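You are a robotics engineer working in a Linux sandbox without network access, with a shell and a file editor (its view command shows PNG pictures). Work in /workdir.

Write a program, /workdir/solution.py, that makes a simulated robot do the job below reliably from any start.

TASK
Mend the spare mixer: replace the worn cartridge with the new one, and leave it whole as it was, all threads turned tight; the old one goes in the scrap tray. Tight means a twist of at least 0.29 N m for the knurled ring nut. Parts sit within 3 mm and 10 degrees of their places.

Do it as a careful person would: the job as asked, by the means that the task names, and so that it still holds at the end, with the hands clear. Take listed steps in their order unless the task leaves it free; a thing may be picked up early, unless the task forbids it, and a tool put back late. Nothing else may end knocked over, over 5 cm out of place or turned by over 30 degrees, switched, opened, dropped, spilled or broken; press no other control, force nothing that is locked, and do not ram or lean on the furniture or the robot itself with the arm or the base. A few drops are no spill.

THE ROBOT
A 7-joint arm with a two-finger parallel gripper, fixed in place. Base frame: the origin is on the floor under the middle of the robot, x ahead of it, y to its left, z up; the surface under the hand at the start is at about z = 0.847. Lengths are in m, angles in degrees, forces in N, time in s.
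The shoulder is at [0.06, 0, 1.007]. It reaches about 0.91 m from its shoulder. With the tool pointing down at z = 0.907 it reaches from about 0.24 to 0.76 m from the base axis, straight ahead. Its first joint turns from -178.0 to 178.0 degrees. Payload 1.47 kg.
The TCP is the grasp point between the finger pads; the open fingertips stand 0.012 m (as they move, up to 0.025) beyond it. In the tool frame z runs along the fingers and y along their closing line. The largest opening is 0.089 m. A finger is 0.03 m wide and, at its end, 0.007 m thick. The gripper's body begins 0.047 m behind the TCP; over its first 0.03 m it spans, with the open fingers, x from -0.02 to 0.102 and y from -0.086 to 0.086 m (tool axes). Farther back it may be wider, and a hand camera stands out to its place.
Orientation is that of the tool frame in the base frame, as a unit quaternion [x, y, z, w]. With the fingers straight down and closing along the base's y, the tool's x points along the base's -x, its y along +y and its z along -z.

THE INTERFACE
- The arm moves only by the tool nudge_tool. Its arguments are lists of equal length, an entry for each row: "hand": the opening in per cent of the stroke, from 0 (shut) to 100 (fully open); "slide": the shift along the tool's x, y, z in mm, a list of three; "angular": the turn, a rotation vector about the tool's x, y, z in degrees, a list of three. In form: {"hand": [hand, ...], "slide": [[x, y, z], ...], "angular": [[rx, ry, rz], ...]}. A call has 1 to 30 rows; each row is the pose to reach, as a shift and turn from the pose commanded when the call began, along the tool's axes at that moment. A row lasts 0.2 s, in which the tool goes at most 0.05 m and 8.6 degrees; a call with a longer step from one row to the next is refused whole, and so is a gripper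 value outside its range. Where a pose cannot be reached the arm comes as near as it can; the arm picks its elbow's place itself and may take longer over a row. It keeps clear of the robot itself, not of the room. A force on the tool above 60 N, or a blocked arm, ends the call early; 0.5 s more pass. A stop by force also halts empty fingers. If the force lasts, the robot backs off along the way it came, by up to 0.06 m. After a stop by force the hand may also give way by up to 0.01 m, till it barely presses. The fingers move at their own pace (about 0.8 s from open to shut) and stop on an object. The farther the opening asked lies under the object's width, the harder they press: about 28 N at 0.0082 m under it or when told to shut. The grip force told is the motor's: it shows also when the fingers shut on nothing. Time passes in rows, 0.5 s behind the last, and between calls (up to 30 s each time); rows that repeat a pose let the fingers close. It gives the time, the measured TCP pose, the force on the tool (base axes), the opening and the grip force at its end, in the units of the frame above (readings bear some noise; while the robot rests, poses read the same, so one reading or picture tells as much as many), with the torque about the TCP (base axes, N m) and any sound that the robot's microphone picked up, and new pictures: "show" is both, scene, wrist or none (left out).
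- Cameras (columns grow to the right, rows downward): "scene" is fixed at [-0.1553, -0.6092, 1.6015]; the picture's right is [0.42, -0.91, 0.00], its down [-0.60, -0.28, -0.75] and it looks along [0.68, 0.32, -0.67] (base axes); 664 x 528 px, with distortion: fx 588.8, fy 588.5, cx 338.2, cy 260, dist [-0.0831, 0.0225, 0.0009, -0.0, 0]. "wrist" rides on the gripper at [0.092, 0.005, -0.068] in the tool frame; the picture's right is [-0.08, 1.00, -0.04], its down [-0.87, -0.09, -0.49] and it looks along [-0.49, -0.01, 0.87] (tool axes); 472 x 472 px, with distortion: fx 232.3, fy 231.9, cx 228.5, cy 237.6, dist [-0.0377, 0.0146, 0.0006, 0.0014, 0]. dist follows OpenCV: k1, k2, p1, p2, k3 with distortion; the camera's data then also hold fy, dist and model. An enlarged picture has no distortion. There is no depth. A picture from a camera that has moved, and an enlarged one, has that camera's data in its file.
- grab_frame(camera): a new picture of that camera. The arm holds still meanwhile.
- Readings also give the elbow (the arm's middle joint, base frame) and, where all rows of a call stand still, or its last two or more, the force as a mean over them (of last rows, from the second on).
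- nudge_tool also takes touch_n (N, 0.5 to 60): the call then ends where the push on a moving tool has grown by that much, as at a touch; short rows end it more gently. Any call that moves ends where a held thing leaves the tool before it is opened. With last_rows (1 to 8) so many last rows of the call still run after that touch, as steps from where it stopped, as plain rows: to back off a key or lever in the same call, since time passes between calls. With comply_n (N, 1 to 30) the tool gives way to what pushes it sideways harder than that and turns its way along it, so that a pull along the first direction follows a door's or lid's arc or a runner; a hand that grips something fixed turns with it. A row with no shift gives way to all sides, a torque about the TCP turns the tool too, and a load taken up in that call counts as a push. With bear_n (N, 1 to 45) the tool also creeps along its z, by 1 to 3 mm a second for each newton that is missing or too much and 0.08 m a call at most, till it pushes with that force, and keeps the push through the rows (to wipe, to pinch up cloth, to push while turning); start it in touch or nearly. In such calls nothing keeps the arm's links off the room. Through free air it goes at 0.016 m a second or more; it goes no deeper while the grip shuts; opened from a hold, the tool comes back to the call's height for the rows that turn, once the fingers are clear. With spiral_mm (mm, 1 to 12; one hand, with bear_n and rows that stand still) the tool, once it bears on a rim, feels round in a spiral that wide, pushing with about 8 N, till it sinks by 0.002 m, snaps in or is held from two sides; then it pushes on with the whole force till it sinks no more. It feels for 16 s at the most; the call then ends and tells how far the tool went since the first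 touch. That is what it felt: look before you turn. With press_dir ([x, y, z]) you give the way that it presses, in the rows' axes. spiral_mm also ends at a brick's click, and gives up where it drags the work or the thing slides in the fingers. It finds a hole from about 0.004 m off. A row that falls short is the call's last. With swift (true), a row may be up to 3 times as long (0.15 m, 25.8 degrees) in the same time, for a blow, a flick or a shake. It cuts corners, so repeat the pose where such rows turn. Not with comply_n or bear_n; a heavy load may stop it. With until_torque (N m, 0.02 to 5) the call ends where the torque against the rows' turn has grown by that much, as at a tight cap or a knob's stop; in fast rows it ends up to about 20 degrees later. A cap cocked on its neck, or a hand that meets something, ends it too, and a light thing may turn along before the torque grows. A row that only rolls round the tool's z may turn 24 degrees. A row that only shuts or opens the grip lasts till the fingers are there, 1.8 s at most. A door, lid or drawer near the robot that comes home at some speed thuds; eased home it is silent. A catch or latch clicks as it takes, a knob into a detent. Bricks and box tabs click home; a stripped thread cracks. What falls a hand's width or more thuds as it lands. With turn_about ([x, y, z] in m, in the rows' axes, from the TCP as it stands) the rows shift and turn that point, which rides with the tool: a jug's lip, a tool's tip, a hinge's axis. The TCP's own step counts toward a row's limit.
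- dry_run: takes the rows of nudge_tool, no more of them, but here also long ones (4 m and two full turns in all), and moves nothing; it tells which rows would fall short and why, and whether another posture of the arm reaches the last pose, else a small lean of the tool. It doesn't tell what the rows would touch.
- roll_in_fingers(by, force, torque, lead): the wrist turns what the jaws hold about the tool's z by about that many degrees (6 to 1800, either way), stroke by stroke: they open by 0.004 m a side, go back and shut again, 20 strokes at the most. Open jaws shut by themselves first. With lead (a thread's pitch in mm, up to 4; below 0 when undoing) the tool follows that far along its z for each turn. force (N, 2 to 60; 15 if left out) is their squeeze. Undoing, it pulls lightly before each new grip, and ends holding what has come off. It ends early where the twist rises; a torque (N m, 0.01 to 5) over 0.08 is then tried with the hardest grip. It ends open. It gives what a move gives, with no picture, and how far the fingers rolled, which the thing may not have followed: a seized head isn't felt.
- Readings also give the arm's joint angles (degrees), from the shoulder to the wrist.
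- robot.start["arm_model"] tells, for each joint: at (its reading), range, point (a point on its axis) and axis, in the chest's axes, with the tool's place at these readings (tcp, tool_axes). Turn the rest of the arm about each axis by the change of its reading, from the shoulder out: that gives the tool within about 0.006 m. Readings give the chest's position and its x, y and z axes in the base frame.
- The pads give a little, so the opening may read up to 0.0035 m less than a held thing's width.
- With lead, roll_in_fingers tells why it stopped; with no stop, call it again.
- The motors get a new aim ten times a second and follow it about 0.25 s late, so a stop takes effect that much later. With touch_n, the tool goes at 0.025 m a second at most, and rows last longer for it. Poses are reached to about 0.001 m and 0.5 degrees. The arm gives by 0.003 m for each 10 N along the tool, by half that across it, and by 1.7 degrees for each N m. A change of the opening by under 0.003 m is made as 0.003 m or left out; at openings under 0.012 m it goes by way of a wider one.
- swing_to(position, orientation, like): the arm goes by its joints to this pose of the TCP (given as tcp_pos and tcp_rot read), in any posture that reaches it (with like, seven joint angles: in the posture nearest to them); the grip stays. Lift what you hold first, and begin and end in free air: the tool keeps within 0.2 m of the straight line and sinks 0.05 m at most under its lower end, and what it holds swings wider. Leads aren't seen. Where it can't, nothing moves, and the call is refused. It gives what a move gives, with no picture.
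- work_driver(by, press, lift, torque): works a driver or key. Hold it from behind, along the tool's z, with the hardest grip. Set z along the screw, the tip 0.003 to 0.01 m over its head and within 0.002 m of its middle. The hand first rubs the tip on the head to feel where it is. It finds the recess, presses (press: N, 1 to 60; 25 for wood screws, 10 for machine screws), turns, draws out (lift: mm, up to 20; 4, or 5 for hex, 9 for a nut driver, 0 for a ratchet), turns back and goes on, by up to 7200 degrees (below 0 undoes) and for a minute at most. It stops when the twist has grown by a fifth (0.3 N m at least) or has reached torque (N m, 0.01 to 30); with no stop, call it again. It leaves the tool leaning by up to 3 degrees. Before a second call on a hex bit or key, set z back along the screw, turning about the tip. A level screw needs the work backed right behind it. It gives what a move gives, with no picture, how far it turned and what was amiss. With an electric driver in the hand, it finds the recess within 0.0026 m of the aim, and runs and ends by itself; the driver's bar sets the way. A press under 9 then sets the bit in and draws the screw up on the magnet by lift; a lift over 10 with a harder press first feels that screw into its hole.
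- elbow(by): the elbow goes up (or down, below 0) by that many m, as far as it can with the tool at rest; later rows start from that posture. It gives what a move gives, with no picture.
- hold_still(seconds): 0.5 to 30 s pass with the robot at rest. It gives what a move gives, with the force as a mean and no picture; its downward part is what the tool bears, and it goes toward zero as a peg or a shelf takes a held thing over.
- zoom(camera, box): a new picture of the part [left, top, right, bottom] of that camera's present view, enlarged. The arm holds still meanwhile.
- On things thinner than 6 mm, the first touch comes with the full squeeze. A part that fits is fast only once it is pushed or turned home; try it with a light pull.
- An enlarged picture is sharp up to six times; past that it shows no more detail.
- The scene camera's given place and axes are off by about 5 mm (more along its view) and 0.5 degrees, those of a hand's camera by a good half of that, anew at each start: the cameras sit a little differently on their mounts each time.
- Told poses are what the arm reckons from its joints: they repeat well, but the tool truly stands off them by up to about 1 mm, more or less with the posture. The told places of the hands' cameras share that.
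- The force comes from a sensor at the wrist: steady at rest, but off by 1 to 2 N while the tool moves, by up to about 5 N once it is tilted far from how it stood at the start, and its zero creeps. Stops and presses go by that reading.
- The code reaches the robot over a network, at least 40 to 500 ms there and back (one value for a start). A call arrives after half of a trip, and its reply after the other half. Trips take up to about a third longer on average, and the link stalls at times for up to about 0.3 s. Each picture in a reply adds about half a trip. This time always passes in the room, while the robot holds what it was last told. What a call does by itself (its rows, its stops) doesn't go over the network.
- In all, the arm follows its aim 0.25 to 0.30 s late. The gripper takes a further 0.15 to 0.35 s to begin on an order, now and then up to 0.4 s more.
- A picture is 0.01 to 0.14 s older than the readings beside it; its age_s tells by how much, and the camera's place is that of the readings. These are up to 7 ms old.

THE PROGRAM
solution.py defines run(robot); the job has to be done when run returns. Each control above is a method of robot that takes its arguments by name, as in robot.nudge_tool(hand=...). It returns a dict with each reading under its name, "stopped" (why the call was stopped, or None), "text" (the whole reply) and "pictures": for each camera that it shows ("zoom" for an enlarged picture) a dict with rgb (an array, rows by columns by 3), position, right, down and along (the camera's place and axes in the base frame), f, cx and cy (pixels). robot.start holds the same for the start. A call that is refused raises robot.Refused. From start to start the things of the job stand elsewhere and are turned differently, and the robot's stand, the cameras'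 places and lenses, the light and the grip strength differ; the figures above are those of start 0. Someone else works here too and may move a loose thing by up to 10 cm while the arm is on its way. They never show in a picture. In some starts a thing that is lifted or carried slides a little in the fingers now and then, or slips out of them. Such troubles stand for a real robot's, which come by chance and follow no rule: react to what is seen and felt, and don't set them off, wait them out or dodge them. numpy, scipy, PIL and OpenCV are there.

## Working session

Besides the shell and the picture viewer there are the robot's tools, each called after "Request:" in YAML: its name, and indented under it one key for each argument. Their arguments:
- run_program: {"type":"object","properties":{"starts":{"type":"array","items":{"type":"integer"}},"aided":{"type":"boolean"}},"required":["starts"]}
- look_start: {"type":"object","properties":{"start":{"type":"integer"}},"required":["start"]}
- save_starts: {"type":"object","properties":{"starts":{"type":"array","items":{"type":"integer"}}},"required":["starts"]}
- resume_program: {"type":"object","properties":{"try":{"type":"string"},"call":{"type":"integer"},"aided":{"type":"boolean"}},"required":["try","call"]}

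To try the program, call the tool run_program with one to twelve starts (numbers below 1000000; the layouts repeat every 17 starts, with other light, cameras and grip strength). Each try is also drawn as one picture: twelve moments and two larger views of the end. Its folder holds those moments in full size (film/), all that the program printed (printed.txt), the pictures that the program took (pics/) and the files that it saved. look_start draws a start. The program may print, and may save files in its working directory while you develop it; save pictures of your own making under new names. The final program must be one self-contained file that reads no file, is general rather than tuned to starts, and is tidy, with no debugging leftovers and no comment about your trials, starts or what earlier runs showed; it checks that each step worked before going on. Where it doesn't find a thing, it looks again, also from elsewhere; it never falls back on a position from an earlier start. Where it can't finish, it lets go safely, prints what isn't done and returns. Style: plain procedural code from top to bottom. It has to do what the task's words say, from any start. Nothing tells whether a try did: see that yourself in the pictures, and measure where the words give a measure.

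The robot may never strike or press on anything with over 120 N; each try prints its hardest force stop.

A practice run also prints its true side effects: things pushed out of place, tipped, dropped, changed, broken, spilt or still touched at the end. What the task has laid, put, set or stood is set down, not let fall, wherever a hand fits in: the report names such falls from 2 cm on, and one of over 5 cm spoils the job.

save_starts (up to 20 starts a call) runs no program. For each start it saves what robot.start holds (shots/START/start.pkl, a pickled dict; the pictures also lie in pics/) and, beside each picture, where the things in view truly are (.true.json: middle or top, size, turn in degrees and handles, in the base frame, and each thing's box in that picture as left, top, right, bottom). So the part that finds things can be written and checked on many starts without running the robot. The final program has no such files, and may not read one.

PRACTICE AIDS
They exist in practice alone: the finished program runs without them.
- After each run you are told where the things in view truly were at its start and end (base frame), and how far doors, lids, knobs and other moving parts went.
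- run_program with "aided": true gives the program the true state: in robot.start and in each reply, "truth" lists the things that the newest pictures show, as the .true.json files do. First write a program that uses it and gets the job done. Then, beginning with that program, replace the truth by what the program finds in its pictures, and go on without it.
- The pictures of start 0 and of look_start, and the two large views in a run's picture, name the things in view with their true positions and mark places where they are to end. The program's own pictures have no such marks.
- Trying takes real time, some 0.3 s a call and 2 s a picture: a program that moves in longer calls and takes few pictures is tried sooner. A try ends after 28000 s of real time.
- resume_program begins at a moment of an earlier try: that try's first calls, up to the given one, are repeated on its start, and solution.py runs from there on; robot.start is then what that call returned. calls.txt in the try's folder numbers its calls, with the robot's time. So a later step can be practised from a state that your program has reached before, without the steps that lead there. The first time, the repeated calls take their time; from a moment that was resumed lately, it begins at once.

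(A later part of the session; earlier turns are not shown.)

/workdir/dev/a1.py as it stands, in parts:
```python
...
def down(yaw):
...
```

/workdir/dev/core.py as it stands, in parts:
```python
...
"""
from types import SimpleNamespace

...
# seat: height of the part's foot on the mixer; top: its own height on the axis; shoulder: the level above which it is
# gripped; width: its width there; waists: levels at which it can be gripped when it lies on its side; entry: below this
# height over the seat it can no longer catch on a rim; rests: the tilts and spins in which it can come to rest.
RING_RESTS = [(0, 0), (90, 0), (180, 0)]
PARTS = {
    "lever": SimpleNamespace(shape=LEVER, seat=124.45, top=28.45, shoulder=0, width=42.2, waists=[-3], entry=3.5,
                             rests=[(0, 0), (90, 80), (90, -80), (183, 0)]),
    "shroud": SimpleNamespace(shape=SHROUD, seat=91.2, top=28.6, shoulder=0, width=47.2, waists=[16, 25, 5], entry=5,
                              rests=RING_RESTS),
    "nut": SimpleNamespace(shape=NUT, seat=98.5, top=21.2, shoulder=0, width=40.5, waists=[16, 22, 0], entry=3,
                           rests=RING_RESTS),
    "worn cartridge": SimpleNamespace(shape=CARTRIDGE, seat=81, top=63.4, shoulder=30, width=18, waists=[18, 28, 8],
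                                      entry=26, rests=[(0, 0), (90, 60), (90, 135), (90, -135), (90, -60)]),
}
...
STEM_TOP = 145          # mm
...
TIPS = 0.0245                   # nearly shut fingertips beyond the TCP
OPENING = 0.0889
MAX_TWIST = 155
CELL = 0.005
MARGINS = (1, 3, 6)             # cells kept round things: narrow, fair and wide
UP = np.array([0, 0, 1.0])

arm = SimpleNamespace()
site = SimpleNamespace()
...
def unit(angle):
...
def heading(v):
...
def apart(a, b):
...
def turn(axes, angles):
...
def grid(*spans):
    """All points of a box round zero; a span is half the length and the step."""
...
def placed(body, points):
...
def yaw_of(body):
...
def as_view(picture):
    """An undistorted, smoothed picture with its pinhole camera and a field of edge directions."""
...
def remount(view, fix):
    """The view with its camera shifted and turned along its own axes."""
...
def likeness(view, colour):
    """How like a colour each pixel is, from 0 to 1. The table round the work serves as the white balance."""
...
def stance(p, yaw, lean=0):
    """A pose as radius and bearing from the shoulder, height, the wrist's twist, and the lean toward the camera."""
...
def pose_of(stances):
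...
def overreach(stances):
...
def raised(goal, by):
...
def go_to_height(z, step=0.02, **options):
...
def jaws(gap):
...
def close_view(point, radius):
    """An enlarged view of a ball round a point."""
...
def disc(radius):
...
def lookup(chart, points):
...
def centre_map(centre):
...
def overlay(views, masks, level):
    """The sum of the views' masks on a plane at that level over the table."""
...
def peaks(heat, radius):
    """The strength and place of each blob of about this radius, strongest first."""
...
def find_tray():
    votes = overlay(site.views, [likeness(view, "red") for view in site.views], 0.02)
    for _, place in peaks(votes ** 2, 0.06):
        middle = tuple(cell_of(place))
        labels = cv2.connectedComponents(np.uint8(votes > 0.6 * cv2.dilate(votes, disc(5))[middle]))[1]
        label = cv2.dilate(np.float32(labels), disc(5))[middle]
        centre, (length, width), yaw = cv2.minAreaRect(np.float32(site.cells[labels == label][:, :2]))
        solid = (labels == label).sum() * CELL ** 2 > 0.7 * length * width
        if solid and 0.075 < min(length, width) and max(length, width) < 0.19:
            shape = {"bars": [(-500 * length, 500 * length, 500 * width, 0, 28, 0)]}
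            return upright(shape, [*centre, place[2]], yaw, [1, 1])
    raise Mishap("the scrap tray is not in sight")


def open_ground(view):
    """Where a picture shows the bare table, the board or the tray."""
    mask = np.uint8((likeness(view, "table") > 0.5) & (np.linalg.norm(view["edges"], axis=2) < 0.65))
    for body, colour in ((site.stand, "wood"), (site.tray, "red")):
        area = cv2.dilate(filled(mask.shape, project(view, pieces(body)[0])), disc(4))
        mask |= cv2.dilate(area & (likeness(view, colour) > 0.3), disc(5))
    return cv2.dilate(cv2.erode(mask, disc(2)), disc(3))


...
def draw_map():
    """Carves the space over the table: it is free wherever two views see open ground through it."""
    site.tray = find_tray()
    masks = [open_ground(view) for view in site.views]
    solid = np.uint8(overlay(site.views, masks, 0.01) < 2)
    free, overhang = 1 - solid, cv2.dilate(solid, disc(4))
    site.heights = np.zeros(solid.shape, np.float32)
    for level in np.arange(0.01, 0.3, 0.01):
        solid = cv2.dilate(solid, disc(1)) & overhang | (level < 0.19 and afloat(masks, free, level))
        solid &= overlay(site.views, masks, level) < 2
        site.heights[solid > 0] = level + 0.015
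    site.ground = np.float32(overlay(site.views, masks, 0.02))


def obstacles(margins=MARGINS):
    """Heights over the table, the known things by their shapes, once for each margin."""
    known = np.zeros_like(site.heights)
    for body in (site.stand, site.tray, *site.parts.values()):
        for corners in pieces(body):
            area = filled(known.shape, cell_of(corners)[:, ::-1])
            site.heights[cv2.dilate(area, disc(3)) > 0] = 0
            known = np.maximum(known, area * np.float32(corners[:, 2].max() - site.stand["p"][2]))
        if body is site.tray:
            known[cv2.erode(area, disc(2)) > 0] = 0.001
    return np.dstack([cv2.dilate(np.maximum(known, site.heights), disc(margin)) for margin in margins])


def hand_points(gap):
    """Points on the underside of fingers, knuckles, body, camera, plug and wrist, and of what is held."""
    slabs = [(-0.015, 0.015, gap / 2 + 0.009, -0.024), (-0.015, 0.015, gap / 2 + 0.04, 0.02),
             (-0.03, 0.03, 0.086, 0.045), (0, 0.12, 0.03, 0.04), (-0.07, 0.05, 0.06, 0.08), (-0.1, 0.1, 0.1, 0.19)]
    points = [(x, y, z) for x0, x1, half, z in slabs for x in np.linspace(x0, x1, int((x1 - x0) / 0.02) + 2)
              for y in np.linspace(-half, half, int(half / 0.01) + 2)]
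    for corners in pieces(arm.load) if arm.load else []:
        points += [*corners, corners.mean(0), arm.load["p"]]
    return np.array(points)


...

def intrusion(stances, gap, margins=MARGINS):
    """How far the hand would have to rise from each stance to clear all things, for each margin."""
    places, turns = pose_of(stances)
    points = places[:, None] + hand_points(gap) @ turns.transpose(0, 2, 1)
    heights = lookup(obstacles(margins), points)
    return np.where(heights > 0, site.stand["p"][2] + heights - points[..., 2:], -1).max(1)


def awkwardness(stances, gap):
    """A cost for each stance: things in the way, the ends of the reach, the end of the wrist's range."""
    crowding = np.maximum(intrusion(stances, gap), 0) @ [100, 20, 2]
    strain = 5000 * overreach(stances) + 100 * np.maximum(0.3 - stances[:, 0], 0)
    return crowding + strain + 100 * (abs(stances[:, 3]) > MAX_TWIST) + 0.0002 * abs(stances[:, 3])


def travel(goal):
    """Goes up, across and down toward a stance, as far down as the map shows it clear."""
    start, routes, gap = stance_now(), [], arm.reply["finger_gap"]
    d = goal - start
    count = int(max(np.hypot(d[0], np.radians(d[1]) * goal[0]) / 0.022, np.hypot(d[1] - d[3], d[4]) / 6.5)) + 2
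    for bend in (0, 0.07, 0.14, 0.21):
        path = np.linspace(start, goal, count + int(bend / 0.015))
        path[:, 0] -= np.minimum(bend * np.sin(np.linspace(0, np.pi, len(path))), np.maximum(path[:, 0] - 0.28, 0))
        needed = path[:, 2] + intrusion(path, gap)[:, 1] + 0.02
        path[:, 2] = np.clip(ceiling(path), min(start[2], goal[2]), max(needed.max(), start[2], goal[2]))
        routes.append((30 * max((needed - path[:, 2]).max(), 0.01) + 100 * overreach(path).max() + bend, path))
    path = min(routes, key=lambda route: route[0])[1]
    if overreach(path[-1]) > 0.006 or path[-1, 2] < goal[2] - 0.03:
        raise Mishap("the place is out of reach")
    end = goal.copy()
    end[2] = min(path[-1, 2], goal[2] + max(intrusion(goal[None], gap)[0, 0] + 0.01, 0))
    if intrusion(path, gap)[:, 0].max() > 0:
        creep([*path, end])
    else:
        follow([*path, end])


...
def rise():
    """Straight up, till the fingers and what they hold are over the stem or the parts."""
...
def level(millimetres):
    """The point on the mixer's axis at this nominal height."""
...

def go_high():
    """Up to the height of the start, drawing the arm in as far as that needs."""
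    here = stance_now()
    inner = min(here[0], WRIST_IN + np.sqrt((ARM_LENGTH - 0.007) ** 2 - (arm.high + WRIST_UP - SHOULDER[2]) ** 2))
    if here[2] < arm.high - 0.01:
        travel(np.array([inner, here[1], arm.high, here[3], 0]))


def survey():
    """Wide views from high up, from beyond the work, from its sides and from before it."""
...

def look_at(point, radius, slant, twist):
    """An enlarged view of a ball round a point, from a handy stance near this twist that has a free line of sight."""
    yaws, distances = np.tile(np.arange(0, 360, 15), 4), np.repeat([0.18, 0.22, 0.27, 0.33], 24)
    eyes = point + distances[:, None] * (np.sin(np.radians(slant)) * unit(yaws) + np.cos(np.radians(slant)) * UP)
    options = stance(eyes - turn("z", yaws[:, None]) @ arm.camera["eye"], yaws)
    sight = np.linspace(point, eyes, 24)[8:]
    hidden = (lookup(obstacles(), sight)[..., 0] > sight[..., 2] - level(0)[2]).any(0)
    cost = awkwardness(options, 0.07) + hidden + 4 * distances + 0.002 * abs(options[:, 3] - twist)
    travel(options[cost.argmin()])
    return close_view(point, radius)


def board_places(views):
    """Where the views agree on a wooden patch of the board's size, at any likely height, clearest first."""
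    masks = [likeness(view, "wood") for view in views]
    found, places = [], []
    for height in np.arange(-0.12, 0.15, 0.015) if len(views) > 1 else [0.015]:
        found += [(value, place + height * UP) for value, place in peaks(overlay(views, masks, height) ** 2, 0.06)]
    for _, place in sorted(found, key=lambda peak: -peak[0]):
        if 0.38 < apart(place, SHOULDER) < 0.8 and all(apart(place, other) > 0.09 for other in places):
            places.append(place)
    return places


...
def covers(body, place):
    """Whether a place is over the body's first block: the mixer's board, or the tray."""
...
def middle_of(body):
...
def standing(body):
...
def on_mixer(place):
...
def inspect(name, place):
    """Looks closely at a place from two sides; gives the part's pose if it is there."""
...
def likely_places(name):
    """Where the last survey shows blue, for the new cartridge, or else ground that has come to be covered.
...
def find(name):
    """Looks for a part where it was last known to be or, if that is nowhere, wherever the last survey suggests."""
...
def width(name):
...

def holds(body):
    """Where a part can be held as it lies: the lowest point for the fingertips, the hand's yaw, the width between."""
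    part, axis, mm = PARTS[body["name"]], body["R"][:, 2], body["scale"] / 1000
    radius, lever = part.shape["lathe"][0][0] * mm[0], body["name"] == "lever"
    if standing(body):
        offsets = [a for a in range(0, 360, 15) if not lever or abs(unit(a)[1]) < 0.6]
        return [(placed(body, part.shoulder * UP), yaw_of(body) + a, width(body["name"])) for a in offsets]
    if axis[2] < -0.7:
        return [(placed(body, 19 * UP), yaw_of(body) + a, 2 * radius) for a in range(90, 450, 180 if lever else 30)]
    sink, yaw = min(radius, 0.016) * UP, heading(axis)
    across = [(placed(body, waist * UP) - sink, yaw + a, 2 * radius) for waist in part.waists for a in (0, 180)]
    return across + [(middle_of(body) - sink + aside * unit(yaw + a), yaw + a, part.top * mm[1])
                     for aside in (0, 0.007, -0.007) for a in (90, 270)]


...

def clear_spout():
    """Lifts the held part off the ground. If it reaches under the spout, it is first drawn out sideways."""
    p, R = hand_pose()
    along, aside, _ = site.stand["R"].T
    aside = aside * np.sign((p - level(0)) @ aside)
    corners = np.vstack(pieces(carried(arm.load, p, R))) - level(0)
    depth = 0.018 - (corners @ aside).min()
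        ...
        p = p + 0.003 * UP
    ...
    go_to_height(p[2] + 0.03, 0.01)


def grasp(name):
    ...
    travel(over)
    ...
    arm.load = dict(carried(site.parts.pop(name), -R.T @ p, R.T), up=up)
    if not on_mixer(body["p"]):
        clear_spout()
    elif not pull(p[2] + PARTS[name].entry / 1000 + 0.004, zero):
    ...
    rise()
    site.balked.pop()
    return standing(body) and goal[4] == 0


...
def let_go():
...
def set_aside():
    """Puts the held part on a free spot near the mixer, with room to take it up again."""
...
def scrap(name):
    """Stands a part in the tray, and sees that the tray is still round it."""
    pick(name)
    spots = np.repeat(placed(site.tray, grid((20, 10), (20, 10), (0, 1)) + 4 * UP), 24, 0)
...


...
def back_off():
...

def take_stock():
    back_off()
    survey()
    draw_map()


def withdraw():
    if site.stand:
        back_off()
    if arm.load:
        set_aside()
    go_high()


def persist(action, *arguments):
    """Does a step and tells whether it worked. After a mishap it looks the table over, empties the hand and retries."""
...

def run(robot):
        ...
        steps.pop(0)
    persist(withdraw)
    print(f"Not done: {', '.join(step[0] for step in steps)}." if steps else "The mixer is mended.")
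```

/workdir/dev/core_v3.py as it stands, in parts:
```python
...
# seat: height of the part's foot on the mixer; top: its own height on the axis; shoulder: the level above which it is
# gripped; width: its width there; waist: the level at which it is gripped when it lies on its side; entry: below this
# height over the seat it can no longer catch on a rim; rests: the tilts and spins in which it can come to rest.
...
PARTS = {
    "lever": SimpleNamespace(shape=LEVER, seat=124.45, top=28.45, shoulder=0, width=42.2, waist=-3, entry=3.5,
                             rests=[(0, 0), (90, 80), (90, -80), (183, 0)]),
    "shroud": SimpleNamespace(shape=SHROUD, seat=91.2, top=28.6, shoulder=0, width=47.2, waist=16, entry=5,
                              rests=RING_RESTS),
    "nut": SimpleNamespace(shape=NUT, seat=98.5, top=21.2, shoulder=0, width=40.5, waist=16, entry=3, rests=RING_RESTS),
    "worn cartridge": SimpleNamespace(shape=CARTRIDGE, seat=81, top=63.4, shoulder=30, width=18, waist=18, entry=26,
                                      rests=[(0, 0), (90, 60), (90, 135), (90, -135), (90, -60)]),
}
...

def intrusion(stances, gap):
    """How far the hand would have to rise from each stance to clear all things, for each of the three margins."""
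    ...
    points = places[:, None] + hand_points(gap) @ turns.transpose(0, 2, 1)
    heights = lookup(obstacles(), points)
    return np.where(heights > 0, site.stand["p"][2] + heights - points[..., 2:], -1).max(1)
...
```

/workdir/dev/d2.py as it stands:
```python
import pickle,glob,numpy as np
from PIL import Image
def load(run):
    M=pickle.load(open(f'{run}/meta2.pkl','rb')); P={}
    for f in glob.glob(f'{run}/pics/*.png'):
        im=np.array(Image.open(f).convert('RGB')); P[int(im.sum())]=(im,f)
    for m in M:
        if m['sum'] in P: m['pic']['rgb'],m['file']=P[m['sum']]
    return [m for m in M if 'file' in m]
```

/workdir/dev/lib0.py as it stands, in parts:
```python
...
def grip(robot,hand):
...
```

```bash
cd /workdir && python3 - <<'EOF'
s=open('dev/core.py').read()
def rep(a,b,n=1):
    global s
    assert s.count(a)==n,(a,s.count(a))
    s=s.replace(a,b)
# finer ground mask
rep('''def open_ground(view):
    """Where a picture shows the bare table, the board or the tray."""''','''def open_ground(view, slack):
    """Where a picture shows the bare table or, within so many pixels, the board or the tray."""''')
rep('''(likeness(view, colour) > 0.3), disc(5))''','''(likeness(view, colour) > 0.3), disc(slack))''')
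rep('''    masks = [open_ground(view) for view in site.views]''','''    masks = [open_ground(view, 5) for view in site.views]''')
rep('''np.float32(overlay(site.views, masks, 0.02))''','''np.float32(overlay(site.views, [open_ground(view, 1) for view in site.views], 0.02))''')
# costs
rep('''MARGINS = (1, 3, 6)             # cells kept round things: narrow, fair and wide
''','')
rep('''def obstacles(margins=MARGINS):
    """Heights over the table, the known things by their shapes, once for each margin."""''','''def obstacles(margins=(1, 3, 6)):
    """Heights over the table, the known things by their shapes, once for each margin of so many cells."""''')
rep('''def intrusion(stances, gap, margins=MARGINS):''','''def intrusion(stances, gap):''')
rep('''to clear all things, for each margin."""''','''to clear all things by a narrow, fair and wide margin."""''')
rep('''    heights = lookup(obstacles(margins), points)''','''    heights = lookup(obstacles(), points)''')
rep('''def hand_points(gap):''','''def hand_points(gap, step=0.02):''')
rep('''int((x1 - x0) / 0.02) + 2)
              for y in np.linspace(-half, half, int(half / 0.01) + 2)]''','''int((x1 - x0) / step) + 2)
              for y in np.linspace(-half, half, int(2 * half / step) + 2)]''')
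a=s.index('def awkwardness'); b=s.index('def travel')
s=s[:a]+'''def strain(stances):
    """A cost for each stance: the ends of the reach and of the wrist's range."""
    radius, twist = stances[:, 0], abs(stances[:, 3])
    return 5000 * overreach(stances) + 100 * np.maximum(0.3 - radius, 0) + 100 * (twist > MAX_TWIST) + 0.0002 * twist


def awkwardness(stances, gap):
    return strain(stances) + np.maximum(intrusion(stances, gap), 0) @ [100, 20, 2]


def crowding(goal, gap):
    """A cost for the area that the hand shares with things. Its low parts count most, as the map overrates heights."""
    p, R = pose_of(goal)
    points = p + hand_points(gap, CELL) @ R.T
    heights = points[:, 2] - level(0)[2] + 0.005
    shared = np.exp(-heights / 0.05) @ (lookup(obstacles((0, 1, 3, 6)), points) > heights[:, None])
    return np.sqrt(shared) @ [1.5, 0.5, 0.15, 0.03]


'''+s[b:]
a=s.index('def look_at'); b=s.index('def board_places')
s=s[:a]+'''def look_at(point, radius, slant, twist):
    """An enlarged view of a ball round a point, from a handy stance near this twist that has a free line of sight.

    For a point that is hard to get at, the hand leans back and looks ahead.
    """
    yaws, distances, leans = np.reshape(np.meshgrid(range(0, 360, 15), (0.18, 0.22, 0.27, 0.33), (0, 30)), (3, -1))
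    eyes = point + distances[:, None] * turn("ZY", np.c_[yaws, np.where(leans, -slant, slant)])[..., 2]
    options = stance(eyes - turn("ZY", np.c_[yaws, -leans]) @ arm.camera["eye"], yaws, leans)
    sight = np.linspace(point, eyes, 24)[8:]
    hidden = (lookup(obstacles(), sight)[..., 0] > sight[..., 2] - level(0)[2]).any(0)
    cost = awkwardness(options, 0.07) + hidden + 4 * distances + 0.1 * leans + 0.002 * abs(options[:, 3] - twist)
    travel(options[cost.argmin()])
    return close_view(point, radius)


'''+s[b:]
a=s.index('def holds'); b=s.index('def clear_spout')
s=s[:a]+'''def holds(body, lean):
    """Where a part can be held as it lies: the lowest point for the fingertips, the hand's yaw, the width between."""
    part, axis, mm = PARTS[body["name"]], body["R"][:, 2], body["scale"] / 1000
    radius, lever = part.shape["lathe"][0][0] * mm[0], body["name"] == "lever"
    if standing(body):
        offsets = [a for a in range(0, 360, 15) if not lever or abs(unit(a)[1]) < 0.6]
        return [(placed(body, part.shoulder * UP), yaw_of(body) + a, width(body["name"])) for a in offsets]
    if axis[2] < -0.7:
        return [(placed(body, 19 * UP), yaw_of(body) + a, 2 * radius) for a in range(90, 450, 90 if lever else 30)]
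    sink, yaw, length = min(radius, 0.016) * UP, heading(axis), part.top * mm[1]
    across = [(placed(body, waist * UP) - sink, yaw + a, 2 * radius) for waist in part.waists for a in (0, 180)]
    middle = middle_of(body) - sink - (length - 0.018) ** 2 / 0.44 * UP     # the fingers draw back as they open
    return across + [(middle + (aside + 0.0002 * lean) * unit(yaw + a), yaw + a, length)
                     for aside in (0, 0.007, -0.007) for a in (90, 270)]


def best_grip(body):
    """The stance to take a part in, its width there, and which of its own axes is to be up when it is put down.

    A leaning hand reaches farther. If it leans toward its camera, it can also tip the part by a quarter turn.
    """
    tolls = {0: 0} if on_mixer(body["p"]) else {0: 0, 30: 5, -28: 6} if standing(body) else {0: 0, 30: 1, -28: 1}
    grips = []
    for lean, toll in tolls.items():
        points, yaws, spans = zip(*holds(body, lean))
        ranks = np.arange(len(yaws)) * (0 if standing(body) else 0.03)
        if standing(body) and not lean and body["name"] != "nut":
            seated_yaws = np.array(yaws) - yaw_of(body) + yaw_of(site.stand)
            ranks = awkwardness(stance(level(STEM_TOP), seated_yaws), spans[0] + 0.02)
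        for point, yaw, span, rank in zip(points, yaws, spans, ranks - ranks.min()):
            tips = point + (0.002 + 0.015 * abs(unit(lean)[1])) * UP
            goal = stance(tips + TIPS * turn("ZY", [yaw, -lean])[:, 2], yaw, lean)
            way, gap = np.array([goal, raised(goal, 0.05)]), span + 0.02
            cost = awkwardness(way, gap).max() if on_mixer(point) else strain(way).max() + crowding(goal, gap)
            cost += 3 * sum(np.allclose(goal, balked, 0, [0.03, 3, 0.02, 20, 1]) for balked in site.balked)
            up = body["R"].T @ (unit(yaw) if lean < 0 and (unit(yaw) - UP) @ body["R"][:, 2] > 0.5 else UP)
            grips.append((cost + toll + rank - 3 * up[2], goal, span, up))
    return min(grips, key=lambda grip: grip[0])[1:]


'''+s[b:]
rep('''def take_stock():
    back_off()
    survey()''','''def take_stock():
    back_off()
    survey()''')
rep('''    go_high()
    site.views = []
''','''    go_high()
    if not arm.load:
        jaws(OPENING)
    site.views = []
''')
open('dev/core.py','w').write(s)
EOF
awk 'length>120' dev/core.py
cat > dev/t8.py <<'EOF'
# replay: likely_places rank of the truth after each drop
import sys,glob; sys.path.insert(0,'/workdir/dev')
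from multiprocessing import Pool
import numpy as np, cv2
import core as C
from d2 import load
def setmap(S,m):
    C.site.views=[C.remount(C.as_view(x['pic']),m['mount']) for x in S]
    C.site.stand=m['stand']; C.site.parts=dict(m['parts']); C.centre_map(m['stand']['p']); C.draw_map()
def one(run):
    cv2.setNumThreads(1); M=load(run); S=[]; out=[]; first=False; seen=set(); C.site.searched=[]
    for i,m in enumerate(M):
        if m['tag'].startswith('survey'):
            S=(S+[m])[-6:] if M[i-1]['tag'].startswith('survey') else [m]; fresh=True
        elif m['tag'].startswith('inspect') and fresh and len(S)==6:
            fresh=False; name=m['tag'][8:].split(',')[0]
            if not first: setmap(S,m); C.site.first_ground=C.site.ground; first=True; continue
            T=[t for x in S for t in x['truth'] if name in t['name']]
            if name in m['parts'] or not T or (name,*np.round(T[-1]['centre'],2)) in seen: continue
            seen.add((name,*np.round(T[-1]['centre'],2))); setmap(S,m)
            d=[int(1000*C.apart(p,np.array(T[-1]['centre']))) for p in C.likely_places(name)]
            out.append(f"{name[:4]}{d}")
    return run[-12:]+' '+' '.join(out)
if __name__=='__main__':
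    runs=sorted(r for a in sys.argv[1:] for r in glob.glob(f'/workdir/runs/{a}*'))
    with Pool(2) as p: print('\n'.join(p.map(one,runs,1)))
EOF
OMP_NUM_THREADS=1 timeout 570 python3 dev/t8.py 020 018 2>&1 | tail -22 | tr -d ',' 
```

```text
018_start102 worn[2 625 438 214]
018_start103 leve[31 218 240 460] leve[148 35 176 311] leve[156 188 391 30] leve[166 32 204 599] leve[205 26 275 266] leve[153 18 347 284] leve[35 101 465 640] leve[185 36 254 759]
018_start104 leve[73 41 218 28] leve[483 39 768 38] new [21]
018_start106 leve[43 14 280 236] leve[40 622 27 588] leve[37 444 39 474] leve[52 197 80 1015]
018_start107 leve[35 35 321 374] leve[29 531 195 858] leve[35 358 734 295] leve[41 7 458 358] leve[30 691 554 622] leve[34 485 426 186]
018_start108 worn[4 311 183 277] new [16] new [14]
018_start110 leve[27 148 155 407] leve[30 245 217 429] leve[29 131 187 120] leve[96 27 533 465] shro[4 122 173 180]
018_start112 leve[30 26 361 164] new [22] new [29]
020_start102 leve[27 725 393 203] leve[38 32 225 568] worn[5 442 526 455]
020_start104 leve[42 22 229 264]
020_start107 leve[35 276 427 516] nut[4 196 339 311] shro[12 412 371 342]
020_start108 worn[13 471 291 363] worn[12 201 80 162] new [18] new [20] new [21]
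020_start110 worn[13 357 324 371] worn[8 428 108 453]
020_start112 worn[13 128 138 407]
020_start113 shro[2930 2846 3107 2581]
020_start114 leve[42 37 439 502] leve[40 31 700 672] leve[45 30 683 603] nut[949 1505 934 1080]
020_start115 leve[34 30 700 453] worn[11 341 612 198] worn[7 596 512 133]
020_start116 leve[34 34 284 381]
```

```bash
cd /workdir && sed -i 's/range(90, 450, 90 if lever else 30)/range(90, 450, 180 if lever else 30)/' dev/core.py && cat > dev/t9.py <<'EOF'
import sys,glob; sys.path.insert(0,'/workdir/dev')
from multiprocessing import Pool
import numpy as np, cv2
import core as C
from d2 import load
def one(run):
    cv2.setNumThreads(1); M=load(run); S=[]; out=[]; ims=[]
    for i,m in enumerate(M):
        if not m['tag'].startswith('survey'): S=[]; continue
        S.append(m)
        if len(S)==6:
            if m['stand']:
                C.site.views=[C.remount(C.as_view(x['pic']),m['mount']) for x in S]; C.centre_map(m['stand']['p'])
                T=[t for x in S for t in x['truth'] if 'tray' in t['name'] and 'centre' in t]
                try:
                    t=C.find_tray(); b=t['shape']['bars'][0]; sz=sorted([2*b[1],2*b[2]])
                    if T: out.append([1000*C.apart(t['p'],np.array(T[-1]['centre'])),*(np.array(sz)-1000*np.sort(T[-1]['size'][:2]))])
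                except C.Mishap:
                    v=C.overlay(C.site.views,[C.likeness(view,"red") for view in C.site.views],0.02)
                    ims.append(np.hstack([cv2.resize(x['pic']['rgb'][...,::-1],(221,221)) for x in S]+[cv2.applyColorMap(np.uint8(v*42),cv2.COLORMAP_TURBO)]))
            S=[]
    return run[-12:]+f' n{len(out)} fail{len(ims)} '+(f'{np.min(out,0).round()} {np.max(out,0).round()}' if out else ''),ims[:1]
if __name__=='__main__':
    runs=sorted(r for a in sys.argv[1:] for r in glob.glob(f'/workdir/runs/{a}*'))
    with Pool(2) as p: R=p.map(one,runs,1)
    print('\n'.join(r[0] for r in R)); ims=[i for r in R for i in r[1]]
    if ims: cv2.imwrite('/workdir/dev/v.png',np.vstack(ims))
EOF
OMP_NUM_THREADS=1 timeout 570 python3 dev/t9.py 020 2>&1 | tail -22
```

```text
020_start102 n15 fail0 [ 2. -2. -3.] [ 3. -1.  1.]
020_start104 n11 fail0 [ 1.  0. -3.] [ 2.  5. -0.]
020_start107 n6 fail0 [ 2.  2. -0.] [3. 4. 3.]
020_start108 n23 fail15 [ 0. -3. -1.] [3. 1. 7.]
020_start110 n13 fail0 [ 0. -1. -2.] [3. 4. 4.]
020_start112 n12 fail1 [ 1. -6. -4.] [4. 1. 6.]
020_start113 n13 fail0 [ 1. -0.  0.] [3. 2. 4.]
020_start114 n7 fail0 [ 1.  1. -1.] [2. 5. 1.]
020_start115 n14 fail0 [ 0. -2.  0.] [4. 0. 6.]
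020_start116 n13 fail0 [ 2. -4. -8.] [5. 3. 3.]
```

View /workdir/dev/v.png

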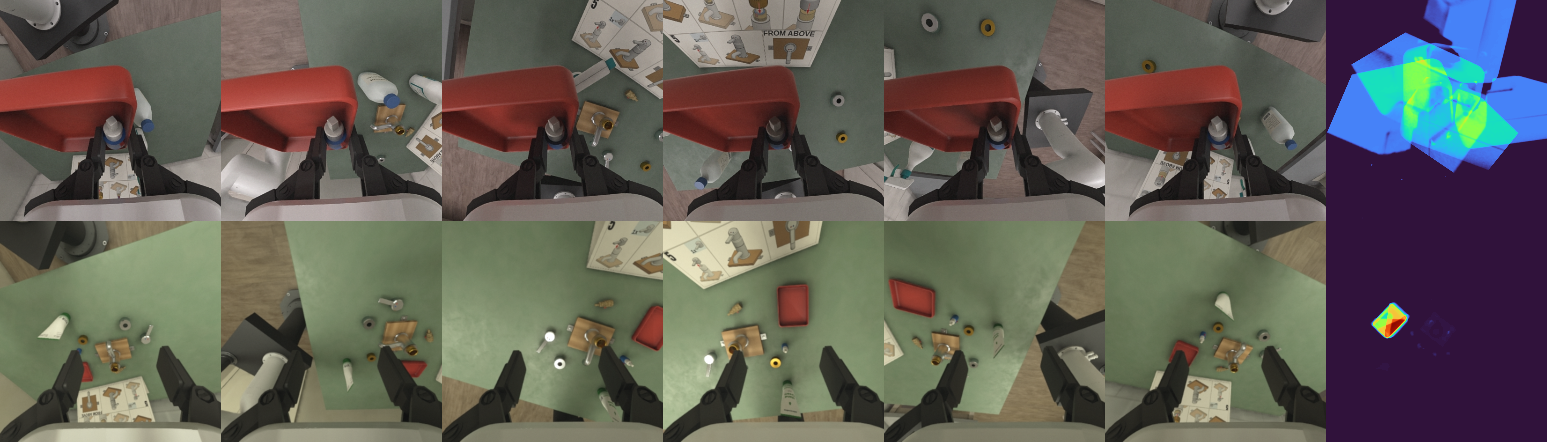

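```bash
cd /workdir && python3 - <<'EOF'
s=open('dev/core.py').read()
def rep(a,b,n=1):
    global s
    assert s.count(a)==n,(a,s.count(a))
    s=s.replace(a,b)
rep('''waists: levels at which it can be gripped when it lies on its side; entry: below this''','''waist: the level at which it is gripped when it lies on its side; entry: below this''')
rep('''waists=[-3]''','''waist=-3''')
rep('''waists=[16, 25, 5]''','''waist=16''')
rep('''waists=[16, 22, 0], entry=3,
                           rests=RING_RESTS),''','''waist=16, entry=3, rests=RING_RESTS),''')
rep('''waists=[18, 28, 8],
                                      entry=26, rests=''','''waist=18, entry=26,
                                      rests=''')
rep('known[cv2.erode(area, disc(2)) > 0]','known[cv2.erode(area, disc(1)) > 0]')
rep('votes > 0.6 * cv2.dilate','votes > 0.45 * cv2.dilate')
a=s.index('def holds'); b=s.index('def clear_spout')
s=s[:a]+'''def holds(body, lean):
    """How a part can be held as it lies: the lowest point for the fingertips, the hand's yaw, the width between the
    fingers, and a cost. A standing part is best held in a way that also suits the mixer; a lying one at its middle."""
    part, axis, mm = PARTS[body["name"]], body["R"][:, 2], body["scale"] / 1000
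    radius, length, lever = part.shape["lathe"][0][0] * mm[0], part.top * mm[1], body["name"] == "lever"
    if standing(body):
        angles, span = np.array([a for a in range(0, 360, 15) if not lever or abs(unit(a)[1]) < 0.6]), width(body["name"])
        costs = awkwardness(stance(level(STEM_TOP), yaw_of(site.stand) + angles), span + 0.02)
        costs = (costs - costs.min()) * (lean == 0 and body["name"] != "nut")
        return [(placed(body, part.shoulder * UP), yaw_of(body) + a, span, cost) for a, cost in zip(angles, costs)]
    if axis[2] < -0.7:
        return [(placed(body, 19 * UP), yaw_of(body) + a, 2 * radius, 0) for a in range(90, 450, 180 if lever else 30)]
    sink, found = min(radius, 0.016) * UP, []
    drawn_back = (length - 0.018) ** 2 / 0.44 * UP      # the fingertips, at an opening of the part's length
    for yaw in heading(axis) + np.array([0, 180]):
        for aside in grid((0.007, 0.007), (0 if lever else 0.018, 0.009), (0, 1)) @ turn("z", -yaw):
            found.append((placed(body, part.waist * UP) - sink + aside, yaw, 2 * radius, 50 * np.linalg.norm(aside)))
        for aside in (0, 0.007, -0.007):
            point = middle_of(body) - sink - drawn_back + (aside + 0.0002 * lean) * unit(yaw + 90)
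            found.append((point, yaw + 90, length, 0.2 + 50 * abs(aside)))
    return found


def best_grip(body):
    """The stance to take a part in, its width there, and which of its own axes is to be up when it is put down.

    A hand that leans back reaches farther. One that leans toward its camera can tip the part by a quarter turn.
    """
    tolls = {0: 0} if on_mixer(body["p"]) else {0: 0, 30: 5, -28: 6} if standing(body) else {0: 0, 30: 1, -28: 1}
    grips = []
    for lean, toll in tolls.items():
        for point, yaw, span, cost in holds(body, lean):
            tips = point + (0.002 + 0.015 * abs(unit(lean)[1])) * UP
            goal = stance(tips + TIPS * turn("ZY", [yaw, -lean])[:, 2], yaw, lean)
            way, gap = np.array([goal, raised(goal, 0.05)]), span + 0.02
            cost += awkwardness(way, gap).max() if on_mixer(point) else strain(way).max() + crowding(goal, gap)
            cost += 3 * sum(np.allclose(goal, balked, 0, [0.04, 5, 0.02, 20, 1]) for balked in site.balked)
            up = body["R"].T @ (unit(yaw) if lean < 0 and (unit(yaw) - UP) @ body["R"][:, 2] > 0.5 else UP)
            grips.append((cost + toll - 3 * up[2], goal, span, up))
    return min(grips, key=lambda grip: grip[0])[1:]


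'''+s[b:]
rep('''        angles, span = np.array([a for a in range(0, 360, 15) if not lever or abs(unit(a)[1]) < 0.6]), width(body["name"])
''','''        span = width(body["name"])
        angles = np.array([a for a in range(0, 360, 15) if not lever or abs(unit(a)[1]) < 0.6])
''')
rep('''    if not on_mixer(body["p"]):
        clear_spout()''','''    arm.load["p"][1] -= middle_of(arm.load)[1]
    if not on_mixer(body["p"]):
        clear_spout()''')
rep('''    rise()
    site.balked.pop()
''','''    rise()
    site.balked.clear()
''')
rep('''    """Stands a part in the tray, and sees that the tray is still round it."""
''','''    """Stands a part in the tray, and sees that the tray is still round it. One that is wedged in there may stay."""
    if len(site.balked) > 3 and covers(site.tray, middle_of(find(name))):
        return
''')
a=s.index('def withdraw'); b=s.index('def persist')
s=s[:a]+'''def empty_hand():
    if arm.load:
        rise()
        set_aside()


def withdraw():
    """Takes the hand clear. What it still holds is first lowered till it touches, and let go."""
    if arm.load:
        go_to_height(level(0)[2], 0.003, touch_n=3)
        let_go()
    if site.stand:
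        back_off()
    go_high()


'''+s[b:]
rep('''                if arm.load:
                    set_aside()
            action''','''                empty_hand()
            action''')
rep('''    persist(withdraw)
''','''    persist(empty_hand)
    persist(withdraw)
''')
open('dev/core.py','w').write(s)
EOF
awk 'length>120' dev/core.py
OMP_NUM_THREADS=1 timeout 570 python3 dev/t9.py 020 2>&1 | tail -22
cat > dev/t10.py <<'EOF'
# replay grip choices at logged inspect results
import sys,glob,re; sys.path.insert(0,'/workdir/dev')
from multiprocessing import Pool
import numpy as np, cv2
import core as C
from d2 import load
from t8 import setmap
def one(run):
    cv2.setNumThreads(1); M=load(run); S=[]; out=[]; seen=set(); C.arm.load=None; C.site.swerve=0; fresh=False
    C.jaws=lambda g:None
    for i,m in enumerate(M):
        if m['tag'].startswith('survey'):
            S=(S+[m])[-6:] if M[i-1]['tag'].startswith('survey') else [m]; fresh=True
        elif m['tag'].startswith('inspect') and M[i-1]['tag']==m['tag'] and len(S)==6:
            name=m['tag'][8:].split(',')[0]; place=np.array(eval(m['tag'][m['tag'].index('['):-1]))
            if any(n==name and C.apart(np.array(p),place)<0.012 for n,p in seen): continue
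            T=[t for t in m['truth'] or [] if name in t['name']]
            if m['truth'] and (not T or C.apart(np.array(T[0]['centre']),place)>0.05): continue
            if fresh: setmap(S,m); fresh=False
            C.site.parts=dict(m['parts']); V=[C.remount(C.as_view(x['pic']),m['mount']) for x in M[i-1:i+1]]
            C.look_at=lambda *a:V.pop(0)
            b=C.inspect(name,place)
            if not b: continue
            seen.add((name,tuple(C.middle_of(b)))); C.site.parts[name]=b; C.obstacles(); C.site.parts.pop(name); C.site.balked=[]; t=''
            for k in range(N):
                g,sp,up=C.best_grip(b); C.site.balked.append(g); t+=f" | w{g[3]:.0f} l{g[4]:.0f} s{sp*1000:.0f} u{up[2]:.0f} c{C.crowding(g,sp+0.02):.1f}"
            g=C.site.balked[0]
            if not C.standing(b) or g[4] or C.crowding(g,sp+0.02)>0.5: out.append(f"{run[-3:]} {name[:4]} {(C.middle_of(b)[:2]*1000).round()} t{b['tilt']}"+t)
    return out
N=int(sys.argv[1])
if __name__=='__main__':
    runs=sorted(r for a in sys.argv[2:] for r in glob.glob(f'/workdir/runs/{a}*'))
    with Pool(2) as p: print('\n'.join(sum(p.map(one,runs,1),[])))
EOF
```

```text
020_start102 n15 fail0 [2. 1. 1.] [4. 4. 5.]
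020_start104 n11 fail0 [ 1.  4. -0.] [5. 9. 3.]
020_start107 n6 fail0 [3. 8. 4.] [ 4. 10.  4.]
020_start108 n23 fail15 [ 1. -1.  1.] [ 5.  3. 11.]
020_start110 n13 fail0 [1. 5. 1.] [5. 8. 9.]
020_start112 n13 fail0 [ 2. -1.  1.] [ 4.  7. 10.]
020_start113 n13 fail0 [1. 2. 3.] [ 6.  4. 14.]
020_start114 n7 fail0 [1. 5. 1.] [2. 9. 3.]
020_start115 n14 fail0 [ 2. -0.  5.] [ 5.  3. 10.]
020_start116 n13 fail0 [ 3. -1. -0.] [7. 7. 7.]
```

```bash
cd /workdir && OMP_NUM_THREADS=1 timeout 570 python3 dev/t10.py 3 020_start108 020_start110 020_start112 020_start115 020_start116 020_start107 2>&1 | tail -40
```

```text
107 leve [ 654. -237.] t183 | w-54 l0 s46 u-1 c0.0 | w-54 l0 s46 u-1 c0.0 | w-55 l30 s46 u-1 c3.9
107 leve [593. -94.] t183 | w79 l-28 s46 u0 c0.0 | w-99 l-28 s46 u-0 c0.0 | w80 l0 s46 u-1 c0.0
107 leve [500. -92.] t90 | w-73 l-28 s46 u1 c0.0 | w-75 l0 s46 u-0 c0.0 | w105 l0 s46 u-0 c0.1
107 nut [ 353. -423.] t0 | w56 l0 s43 u1 c1.9 | w-124 l0 s43 u1 c1.9 | w56 l0 s43 u1 c1.9
108 worn [ 613. -382.] t90 | w-40 l30 s59 u0 c14.3 | w50 l0 s25 u0 c17.8 | w-40 l30 s59 u0 c14.3
108 worn [ 622. -411.] t90 | w-50 l30 s59 u0 c14.0 | w131 l-28 s59 u0 c16.1 | w40 l0 s25 u0 c17.2
108 worn [520. 283.] t90 | w-10 l-28 s25 u1 c0.0 | w-10 l0 s25 u-0 c0.0 | w80 l0 s59 u-0 c0.0
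108 worn [ 509. -288.] t90 | w52 l0 s25 u0 c0.5 | w-128 l0 s25 u0 c0.5 | w140 l0 s59 u0 c0.3
108 worn [ 523. -276.] t90 | w-100 l-28 s25 u1 c0.1 | w79 l0 s25 u0 c0.1 | w-101 l0 s25 u0 c0.1
108 new  [ 566. -232.] t90 | w17 l30 s25 u-0 c0.3 | w-72 l30 s59 u-0 c1.0 | w17 l30 s25 u-0 c0.3
108 new  [ 550. -215.] t90 | w-153 l-28 s25 u1 c0.8 | w-153 l0 s25 u0 c0.8 | w27 l0 s25 u0 c1.2
108 new  [ 539. -202.] t90 | w31 l0 s25 u0 c0.6 | w-150 l0 s25 u0 c0.9 | w-150 l-28 s25 u1 c3.7
108 new  [ 440. -292.] t90 | w19 l0 s25 u0 c2.6 | w18 l-28 s25 u0 c4.1 | w19 l0 s25 u0 c2.6
108 new  [ 310. -294.] t90 | w70 l0 s25 u0 c0.2 | w-110 l0 s25 u0 c0.2 | w72 l30 s25 u0 c0.1
108 new  [ 310. -294.] t90 | w70 l0 s25 u-0 c1.1 | w-110 l0 s25 u-0 c1.1 | w71 l30 s25 u-0 c0.6
110 worn [ 494. -474.] t90 | w-78 l0 s24 u-0 c2.1 | w102 l0 s24 u-0 c2.1 | w11 l30 s55 u-0 c0.7
110 worn [627.   9.] t90 | w110 l-28 s24 u1 c0.5 | w-69 l0 s24 u-0 c0.0 | w111 l0 s24 u-0 c0.0
110 worn [ 490. -135.] t90 | w85 l30 s55 u-0 c2.7 | w-95 l-28 s55 u-0 c3.0 | w-5 l-28 s24 u1 c6.3
112 worn [ 667. -354.] t90 | w-111 l-28 s25 u1 c2.5 | w69 l30 s25 u0 c1.8 | w69 l0 s25 u0 c2.3
112 worn [ 678. -335.] t90 | w-99 l-28 s25 u1 c3.2 | w80 l0 s25 u0 c3.8 | w-100 l0 s25 u0 c3.8
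115 leve [ 358. -410.] t90 | w-135 l-28 s41 u1 c0.0 | w44 l0 s41 u-0 c0.0 | w-136 l0 s41 u-0 c0.0
115 worn [ 219. -364.] t90 | w18 l30 s24 u-0 c0.7 | w18 l30 s24 u-0 c0.7 | w18 l30 s24 u-0 c0.7
115 worn [ 494. -316.] t90 | w80 l-28 s24 u1 c0.0 | w81 l0 s24 u-0 c0.0 | w-99 l0 s24 u-0 c0.0
115 worn [ 275. -597.] t90 | w4 l0 s24 u0 c4.2 | w4 l0 s24 u0 c4.2 | w96 l30 s60 u0 c10.0
116 leve [ 558. -421.] t0 | w-142 l0 s41 u1 c7.1 | w-142 l0 s41 u1 c7.1 | w-7 l0 s41 u1 c10.8
```

```bash
cd /workdir && python3 - <<'EOF'
s=open('dev/core.py').read()
def rep(a,b,n=1):
    global s
    assert s.count(a)==n,(a,s.count(a))
    s=s.replace(a,b)
rep('''    for _, place in peaks(votes ** 2, 0.06):
''','''    for (_, place), share in product(peaks(votes ** 2, 0.06), (0.6, 0.45)):
''')
rep('votes > 0.45 * cv2.dilate','votes > share * cv2.dilate')
rep('from types import','from itertools import product\nfrom types import')
open('dev/core.py','w').write(s)
EOF
sed -i "s/m\['truth'\] or \[\]/m.get('truth') or []/; s/if m\['truth'\] and/if m.get('truth') and/" dev/t10.py
OMP_NUM_THREADS=1 timeout 575 python3 dev/t10.py 1 015 2>&1 | tail -40
```

```text
t31 leve [ 620. -321.] t183 | w-89 l-28 s41 u0 c0.0
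t32 shro [ 566. -150.] t0 | w-59 l0 s48 u1 c1.8
t33 nut [ 451. -267.] t0 | w-16 l0 s39 u1 c3.6
t34 new  [ 295. -340.] t0 | w37 l0 s18 u1 c0.7
t34 nut [668. 187.] t0 | w136 l0 s40 u1 c28.2
t34 nut [ 624. -144.] t180 | w-119 l-28 s41 u0 c11.6
t34 nut [660.  17.] t180 | w-139 l-28 s41 u0 c0.0
t34 nut [ 165. -528.] t90 | w108 l-28 s41 u1 c0.1
t34 nut [ 178. -410.] t0 | w-45 l0 s40 u1 c7.6
t38 new  [ 389. -240.] t0 | w-34 l0 s20 u1 c3.7
t40 shro [614. 158.] t0 | w-105 l0 s47 u1 c1.0
t40 shro [688. 164.] t0 | w-76 l0 s47 u1 c13.8
t41 leve [ 463. -421.] t0 | w46 l0 s37 u1 c1.6
t46 new  [ 556. -401.] t0 | w46 l0 s19 u1 c3.6
t47 nut [ 103. -291.] t180 | w54 l-28 s39 u-0 c0.1
t47 nut [ 526. -349.] t90 | w-69 l-28 s39 u1 c0.1
```

```bash
cd /workdir && cat dev/core.py dev/dbg.py dev/drop.py > solution.py; python3 -c "import ast;ast.parse(open('/workdir/solution.py').read())"
```

```text
(no output)
```

Request:
run_program:
  starts: [102,104,108,110,112,115,116,117]
  aided: true

```text
start 102: the program ran to its end; ended at 1809 s after 1043 calls; force stops 0; side effects: none; picture: runs/021_start102/film.png
truly, at the start (base frame, m): new cartridge middle [0.296, -0.338, 0.879], turned 178.0 degrees; chrome shroud middle [0.491, -0.304, 0.953], turned -134.0 degrees; mixer lever middle [0.471, -0.284, 0.989], turned -134.0 degrees; scrap tray top [0.362, -0.493, 0.852], turned -146.0 degrees
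truly, at the end (base frame, m): new cartridge middle [0.49, -0.303, 0.96], turned -133.0 degrees; knurled ring nut middle [0.491, -0.304, 0.951], turned 48.0 degrees; chrome shroud middle [0.491, -0.304, 0.953], turned 122.0 degrees; mixer lever middle [0.471, -0.284, 0.989], turned -135.0 degrees; worn cartridge middle [0.363, -0.49, 0.883], turned -159.0 degrees; scrap tray top [0.362, -0.494, 0.852], turned -146.0 degrees

start 104: the program ran to its end; ended at 1658 s after 971 calls; force stops 0; side effects: none; picture: runs/021_start104/film.png
truly, at the start (base frame, m): new cartridge middle [0.248, -0.48, 0.793], turned 89.0 degrees; chrome shroud middle [0.427, -0.522, 0.873], turned -149.0 degrees; mixer lever middle [0.411, -0.495, 0.913], turned -149.0 degrees; scrap tray top [0.241, -0.648, 0.762], turned 83.0 degrees; deodorant can middle [0.018, -0.677, 0.845], turned 86.0 degrees
truly, at the end (base frame, m): new cartridge middle [0.426, -0.52, 0.881], turned -150.0 degrees; knurled ring nut middle [0.427, -0.522, 0.871], turned 90.0 degrees; chrome shroud middle [0.427, -0.522, 0.873], turned -148.0 degrees; mixer lever middle [0.412, -0.495, 0.913], turned -150.0 degrees; worn cartridge middle [0.241, -0.645, 0.797], turned -165.0 degrees; scrap tray top [0.242, -0.65, 0.762], turned 84.0 degrees; mini shower gel middle [0.417, -0.374, 0.805], turned 108.0 degrees

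start 108: the program ran to its end; ended at 2037 s after 1002 calls; force stops 0; side effects: mixer worn was dropped, not set down; picture: runs/021_start108/film.png
truly, at the start (base frame, m): new cartridge middle [0.459, -0.179, 0.785], turned 86.0 degrees; chrome shroud middle [0.548, -0.102, 0.854], turned -104.0 degrees; mixer lever middle [0.52, -0.094, 0.888], turned -104.0 degrees; scrap tray top [0.41, -0.296, 0.759], turned 27.0 degrees; scrap tray middle [0.41, -0.296, 0.768], turned 27.0 degrees
truly, at the end (base frame, m): new cartridge middle [0.253, -0.19, 0.773], turned 83.0 degrees; knurled ring nut middle [0.479, -0.427, 0.765], turned 103.0 degrees; chrome shroud middle [0.614, 0.174, 0.768], turned -88.0 degrees; mixer lever middle [0.359, -0.171, 0.772], turned -51.0 degrees; worn cartridge middle [0.434, -0.078, 0.767], turned 59.0 degrees; scrap tray top [0.252, -0.146, 0.759], turned -6.0 degrees; scrap tray middle [0.252, -0.146, 0.768], turned -6.0 degrees; soap refill bottle middle [0.471, 0.112, 0.852], turned 159.0 degrees

start 110: the program ran to its end; ended at 1366 s after 779 calls; force stops 0; side effects: none; picture: runs/021_start110/film.png
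truly, at the start (base frame, m): new cartridge middle [0.44, -0.384, 0.691], turned 118.0 degrees; chrome shroud middle [0.597, -0.239, 0.755], turned -128.0 degrees; mixer lever middle [0.576, -0.222, 0.787], turned -128.0 degrees; scrap tray top [0.385, -0.464, 0.668], turned -141.0 degrees; scrap tray middle [0.385, -0.464, 0.676], turned -141.0 degrees
truly, at the end (base frame, m): new cartridge middle [0.596, -0.238, 0.761], turned -129.0 degrees; knurled ring nut middle [0.597, -0.239, 0.753], turned 53.0 degrees; chrome shroud middle [0.597, -0.239, 0.755], turned -104.0 degrees; mixer lever middle [0.576, -0.221, 0.787], turned -128.0 degrees; worn cartridge middle [0.388, -0.464, 0.695], turned 151.0 degrees; scrap tray top [0.385, -0.464, 0.668], turned -141.0 degrees; leaflet middle [0.799, -0.403, 0.796], turned -120.0 degrees; bath salt box middle [0.43, -0.052, 0.712], turned -63.0 degrees

start 112: the program ran to its end; ended at 1474 s after 858 calls; force stops 0; side effects: none; picture: runs/021_start112/film.png
truly, at the start (base frame, m): new cartridge middle [0.427, -0.373, 0.725], turned -148.0 degrees; chrome shroud middle [0.569, -0.275, 0.799], turned -127.0 degrees; mixer lever middle [0.546, -0.258, 0.835], turned -127.0 degrees; scrap tray top [0.516, -0.508, 0.697], turned -134.0 degrees; hand cream tube middle [0.294, -0.253, 0.768], turned 34.0 degrees; scrap tray middle [0.516, -0.508, 0.706], turned -134.0 degrees
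truly, at the end (base frame, m): new cartridge middle [0.568, -0.274, 0.806], turned -127.0 degrees; knurled ring nut middle [0.569, -0.275, 0.797], turned 48.0 degrees; chrome shroud middle [0.569, -0.275, 0.799], turned -127.0 degrees; mixer lever middle [0.546, -0.258, 0.835], turned -125.0 degrees; worn cartridge middle [0.528, -0.497, 0.729], turned -13.0 degrees; scrap tray top [0.509, -0.513, 0.697], turned -139.0 degrees; hand cream tube middle [0.294, -0.253, 0.768], turned 34.0 degrees; scrap tray middle [0.509, -0.513, 0.706], turned -139.0 degrees; leaflet middle [0.794, -0.57, 0.834], turned -118.0 degrees

start 115: the program ran to its end; ended at 1779 s after 915 calls; force stops 0; side effects: none; picture: runs/021_start115/film.png
truly, at the start (base frame, m): new cartridge middle [0.149, -0.604, 0.798], turned 136.0 degrees; chrome shroud middle [0.232, -0.515, 0.868], turned -168.0 degrees; mixer lever middle [0.226, -0.489, 0.902], turned -168.0 degrees; scrap tray top [0.03, -0.629, 0.772], turned 148.0 degrees; scrap tray middle [0.03, -0.629, 0.78], turned 148.0 degrees
truly, at the end (base frame, m): new cartridge middle [0.232, -0.514, 0.875], turned -167.0 degrees; knurled ring nut middle [0.232, -0.515, 0.866], turned -160.0 degrees; chrome shroud middle [0.232, -0.515, 0.868], turned -167.0 degrees; mixer lever middle [0.226, -0.489, 0.902], turned -168.0 degrees; worn cartridge middle [0.032, -0.626, 0.802], turned 174.0 degrees; scrap tray top [0.03, -0.629, 0.772], turned 148.0 degrees; scrap tray middle [0.03, -0.629, 0.78], turned 148.0 degrees; leaflet middle [0.286, -0.833, 0.901], turned -154.0 degrees

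start 116: the program ran to its end; ended at 1567 s after 722 calls; force stops 0; side effects: mixer shroud on the floor; picture: runs/021_start116/film.png
truly, at the start (base frame, m): new cartridge middle [0.303, -0.436, 0.668], turned 33.0 degrees; chrome shroud middle [0.465, -0.386, 0.73], turned -138.0 degrees; mixer lever middle [0.446, -0.366, 0.761], turned -138.0 degrees; scrap tray top [0.348, -0.575, 0.645], turned 153.0 degrees; soap refill bottle middle [0.3, -0.239, 0.734], turned 25.0 degrees; toothpaste tube middle [0.178, -0.393, 0.717], turned 139.0 degrees; scrap tray middle [0.348, -0.575, 0.652], turned 153.0 degrees
truly, at the end (base frame, m): new cartridge middle [0.303, -0.436, 0.668], turned 33.0 degrees; knurled ring nut middle [0.465, -0.386, 0.729], turned 68.0 degrees; mixer lever middle [0.505, -0.238, 0.656], turned -72.0 degrees; worn cartridge middle [0.464, -0.385, 0.736], turned -137.0 degrees; scrap tray top [0.338, -0.57, 0.645], turned 153.0 degrees

start 117: the program ran to its end; ended at 3128 s after 1651 calls; force stops 0; side effects: none; picture: runs/021_start117/film.png
truly, at the start (base frame, m): new cartridge middle [0.492, -0.395, 0.756], turned -79.0 degrees; chrome shroud middle [0.622, -0.32, 0.831], turned -136.0 degrees; mixer lever middle [0.602, -0.299, 0.868], turned -136.0 degrees; scrap tray top [0.433, -0.532, 0.727], turned -132.0 degrees
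truly, at the end (base frame, m): new cartridge middle [0.621, -0.319, 0.839], turned -135.0 degrees; knurled ring nut middle [0.622, -0.32, 0.829], turned -13.0 degrees; chrome shroud middle [0.622, -0.32, 0.831], turned -134.0 degrees; mixer lever middle [0.602, -0.299, 0.868], turned -136.0 degrees; worn cartridge middle [0.434, -0.534, 0.76], turned 45.0 degrees; scrap tray top [0.433, -0.532, 0.727], turned -132.0 degrees; leaflet middle [0.837, -0.381, 0.851], turned -134.0 degrees
```

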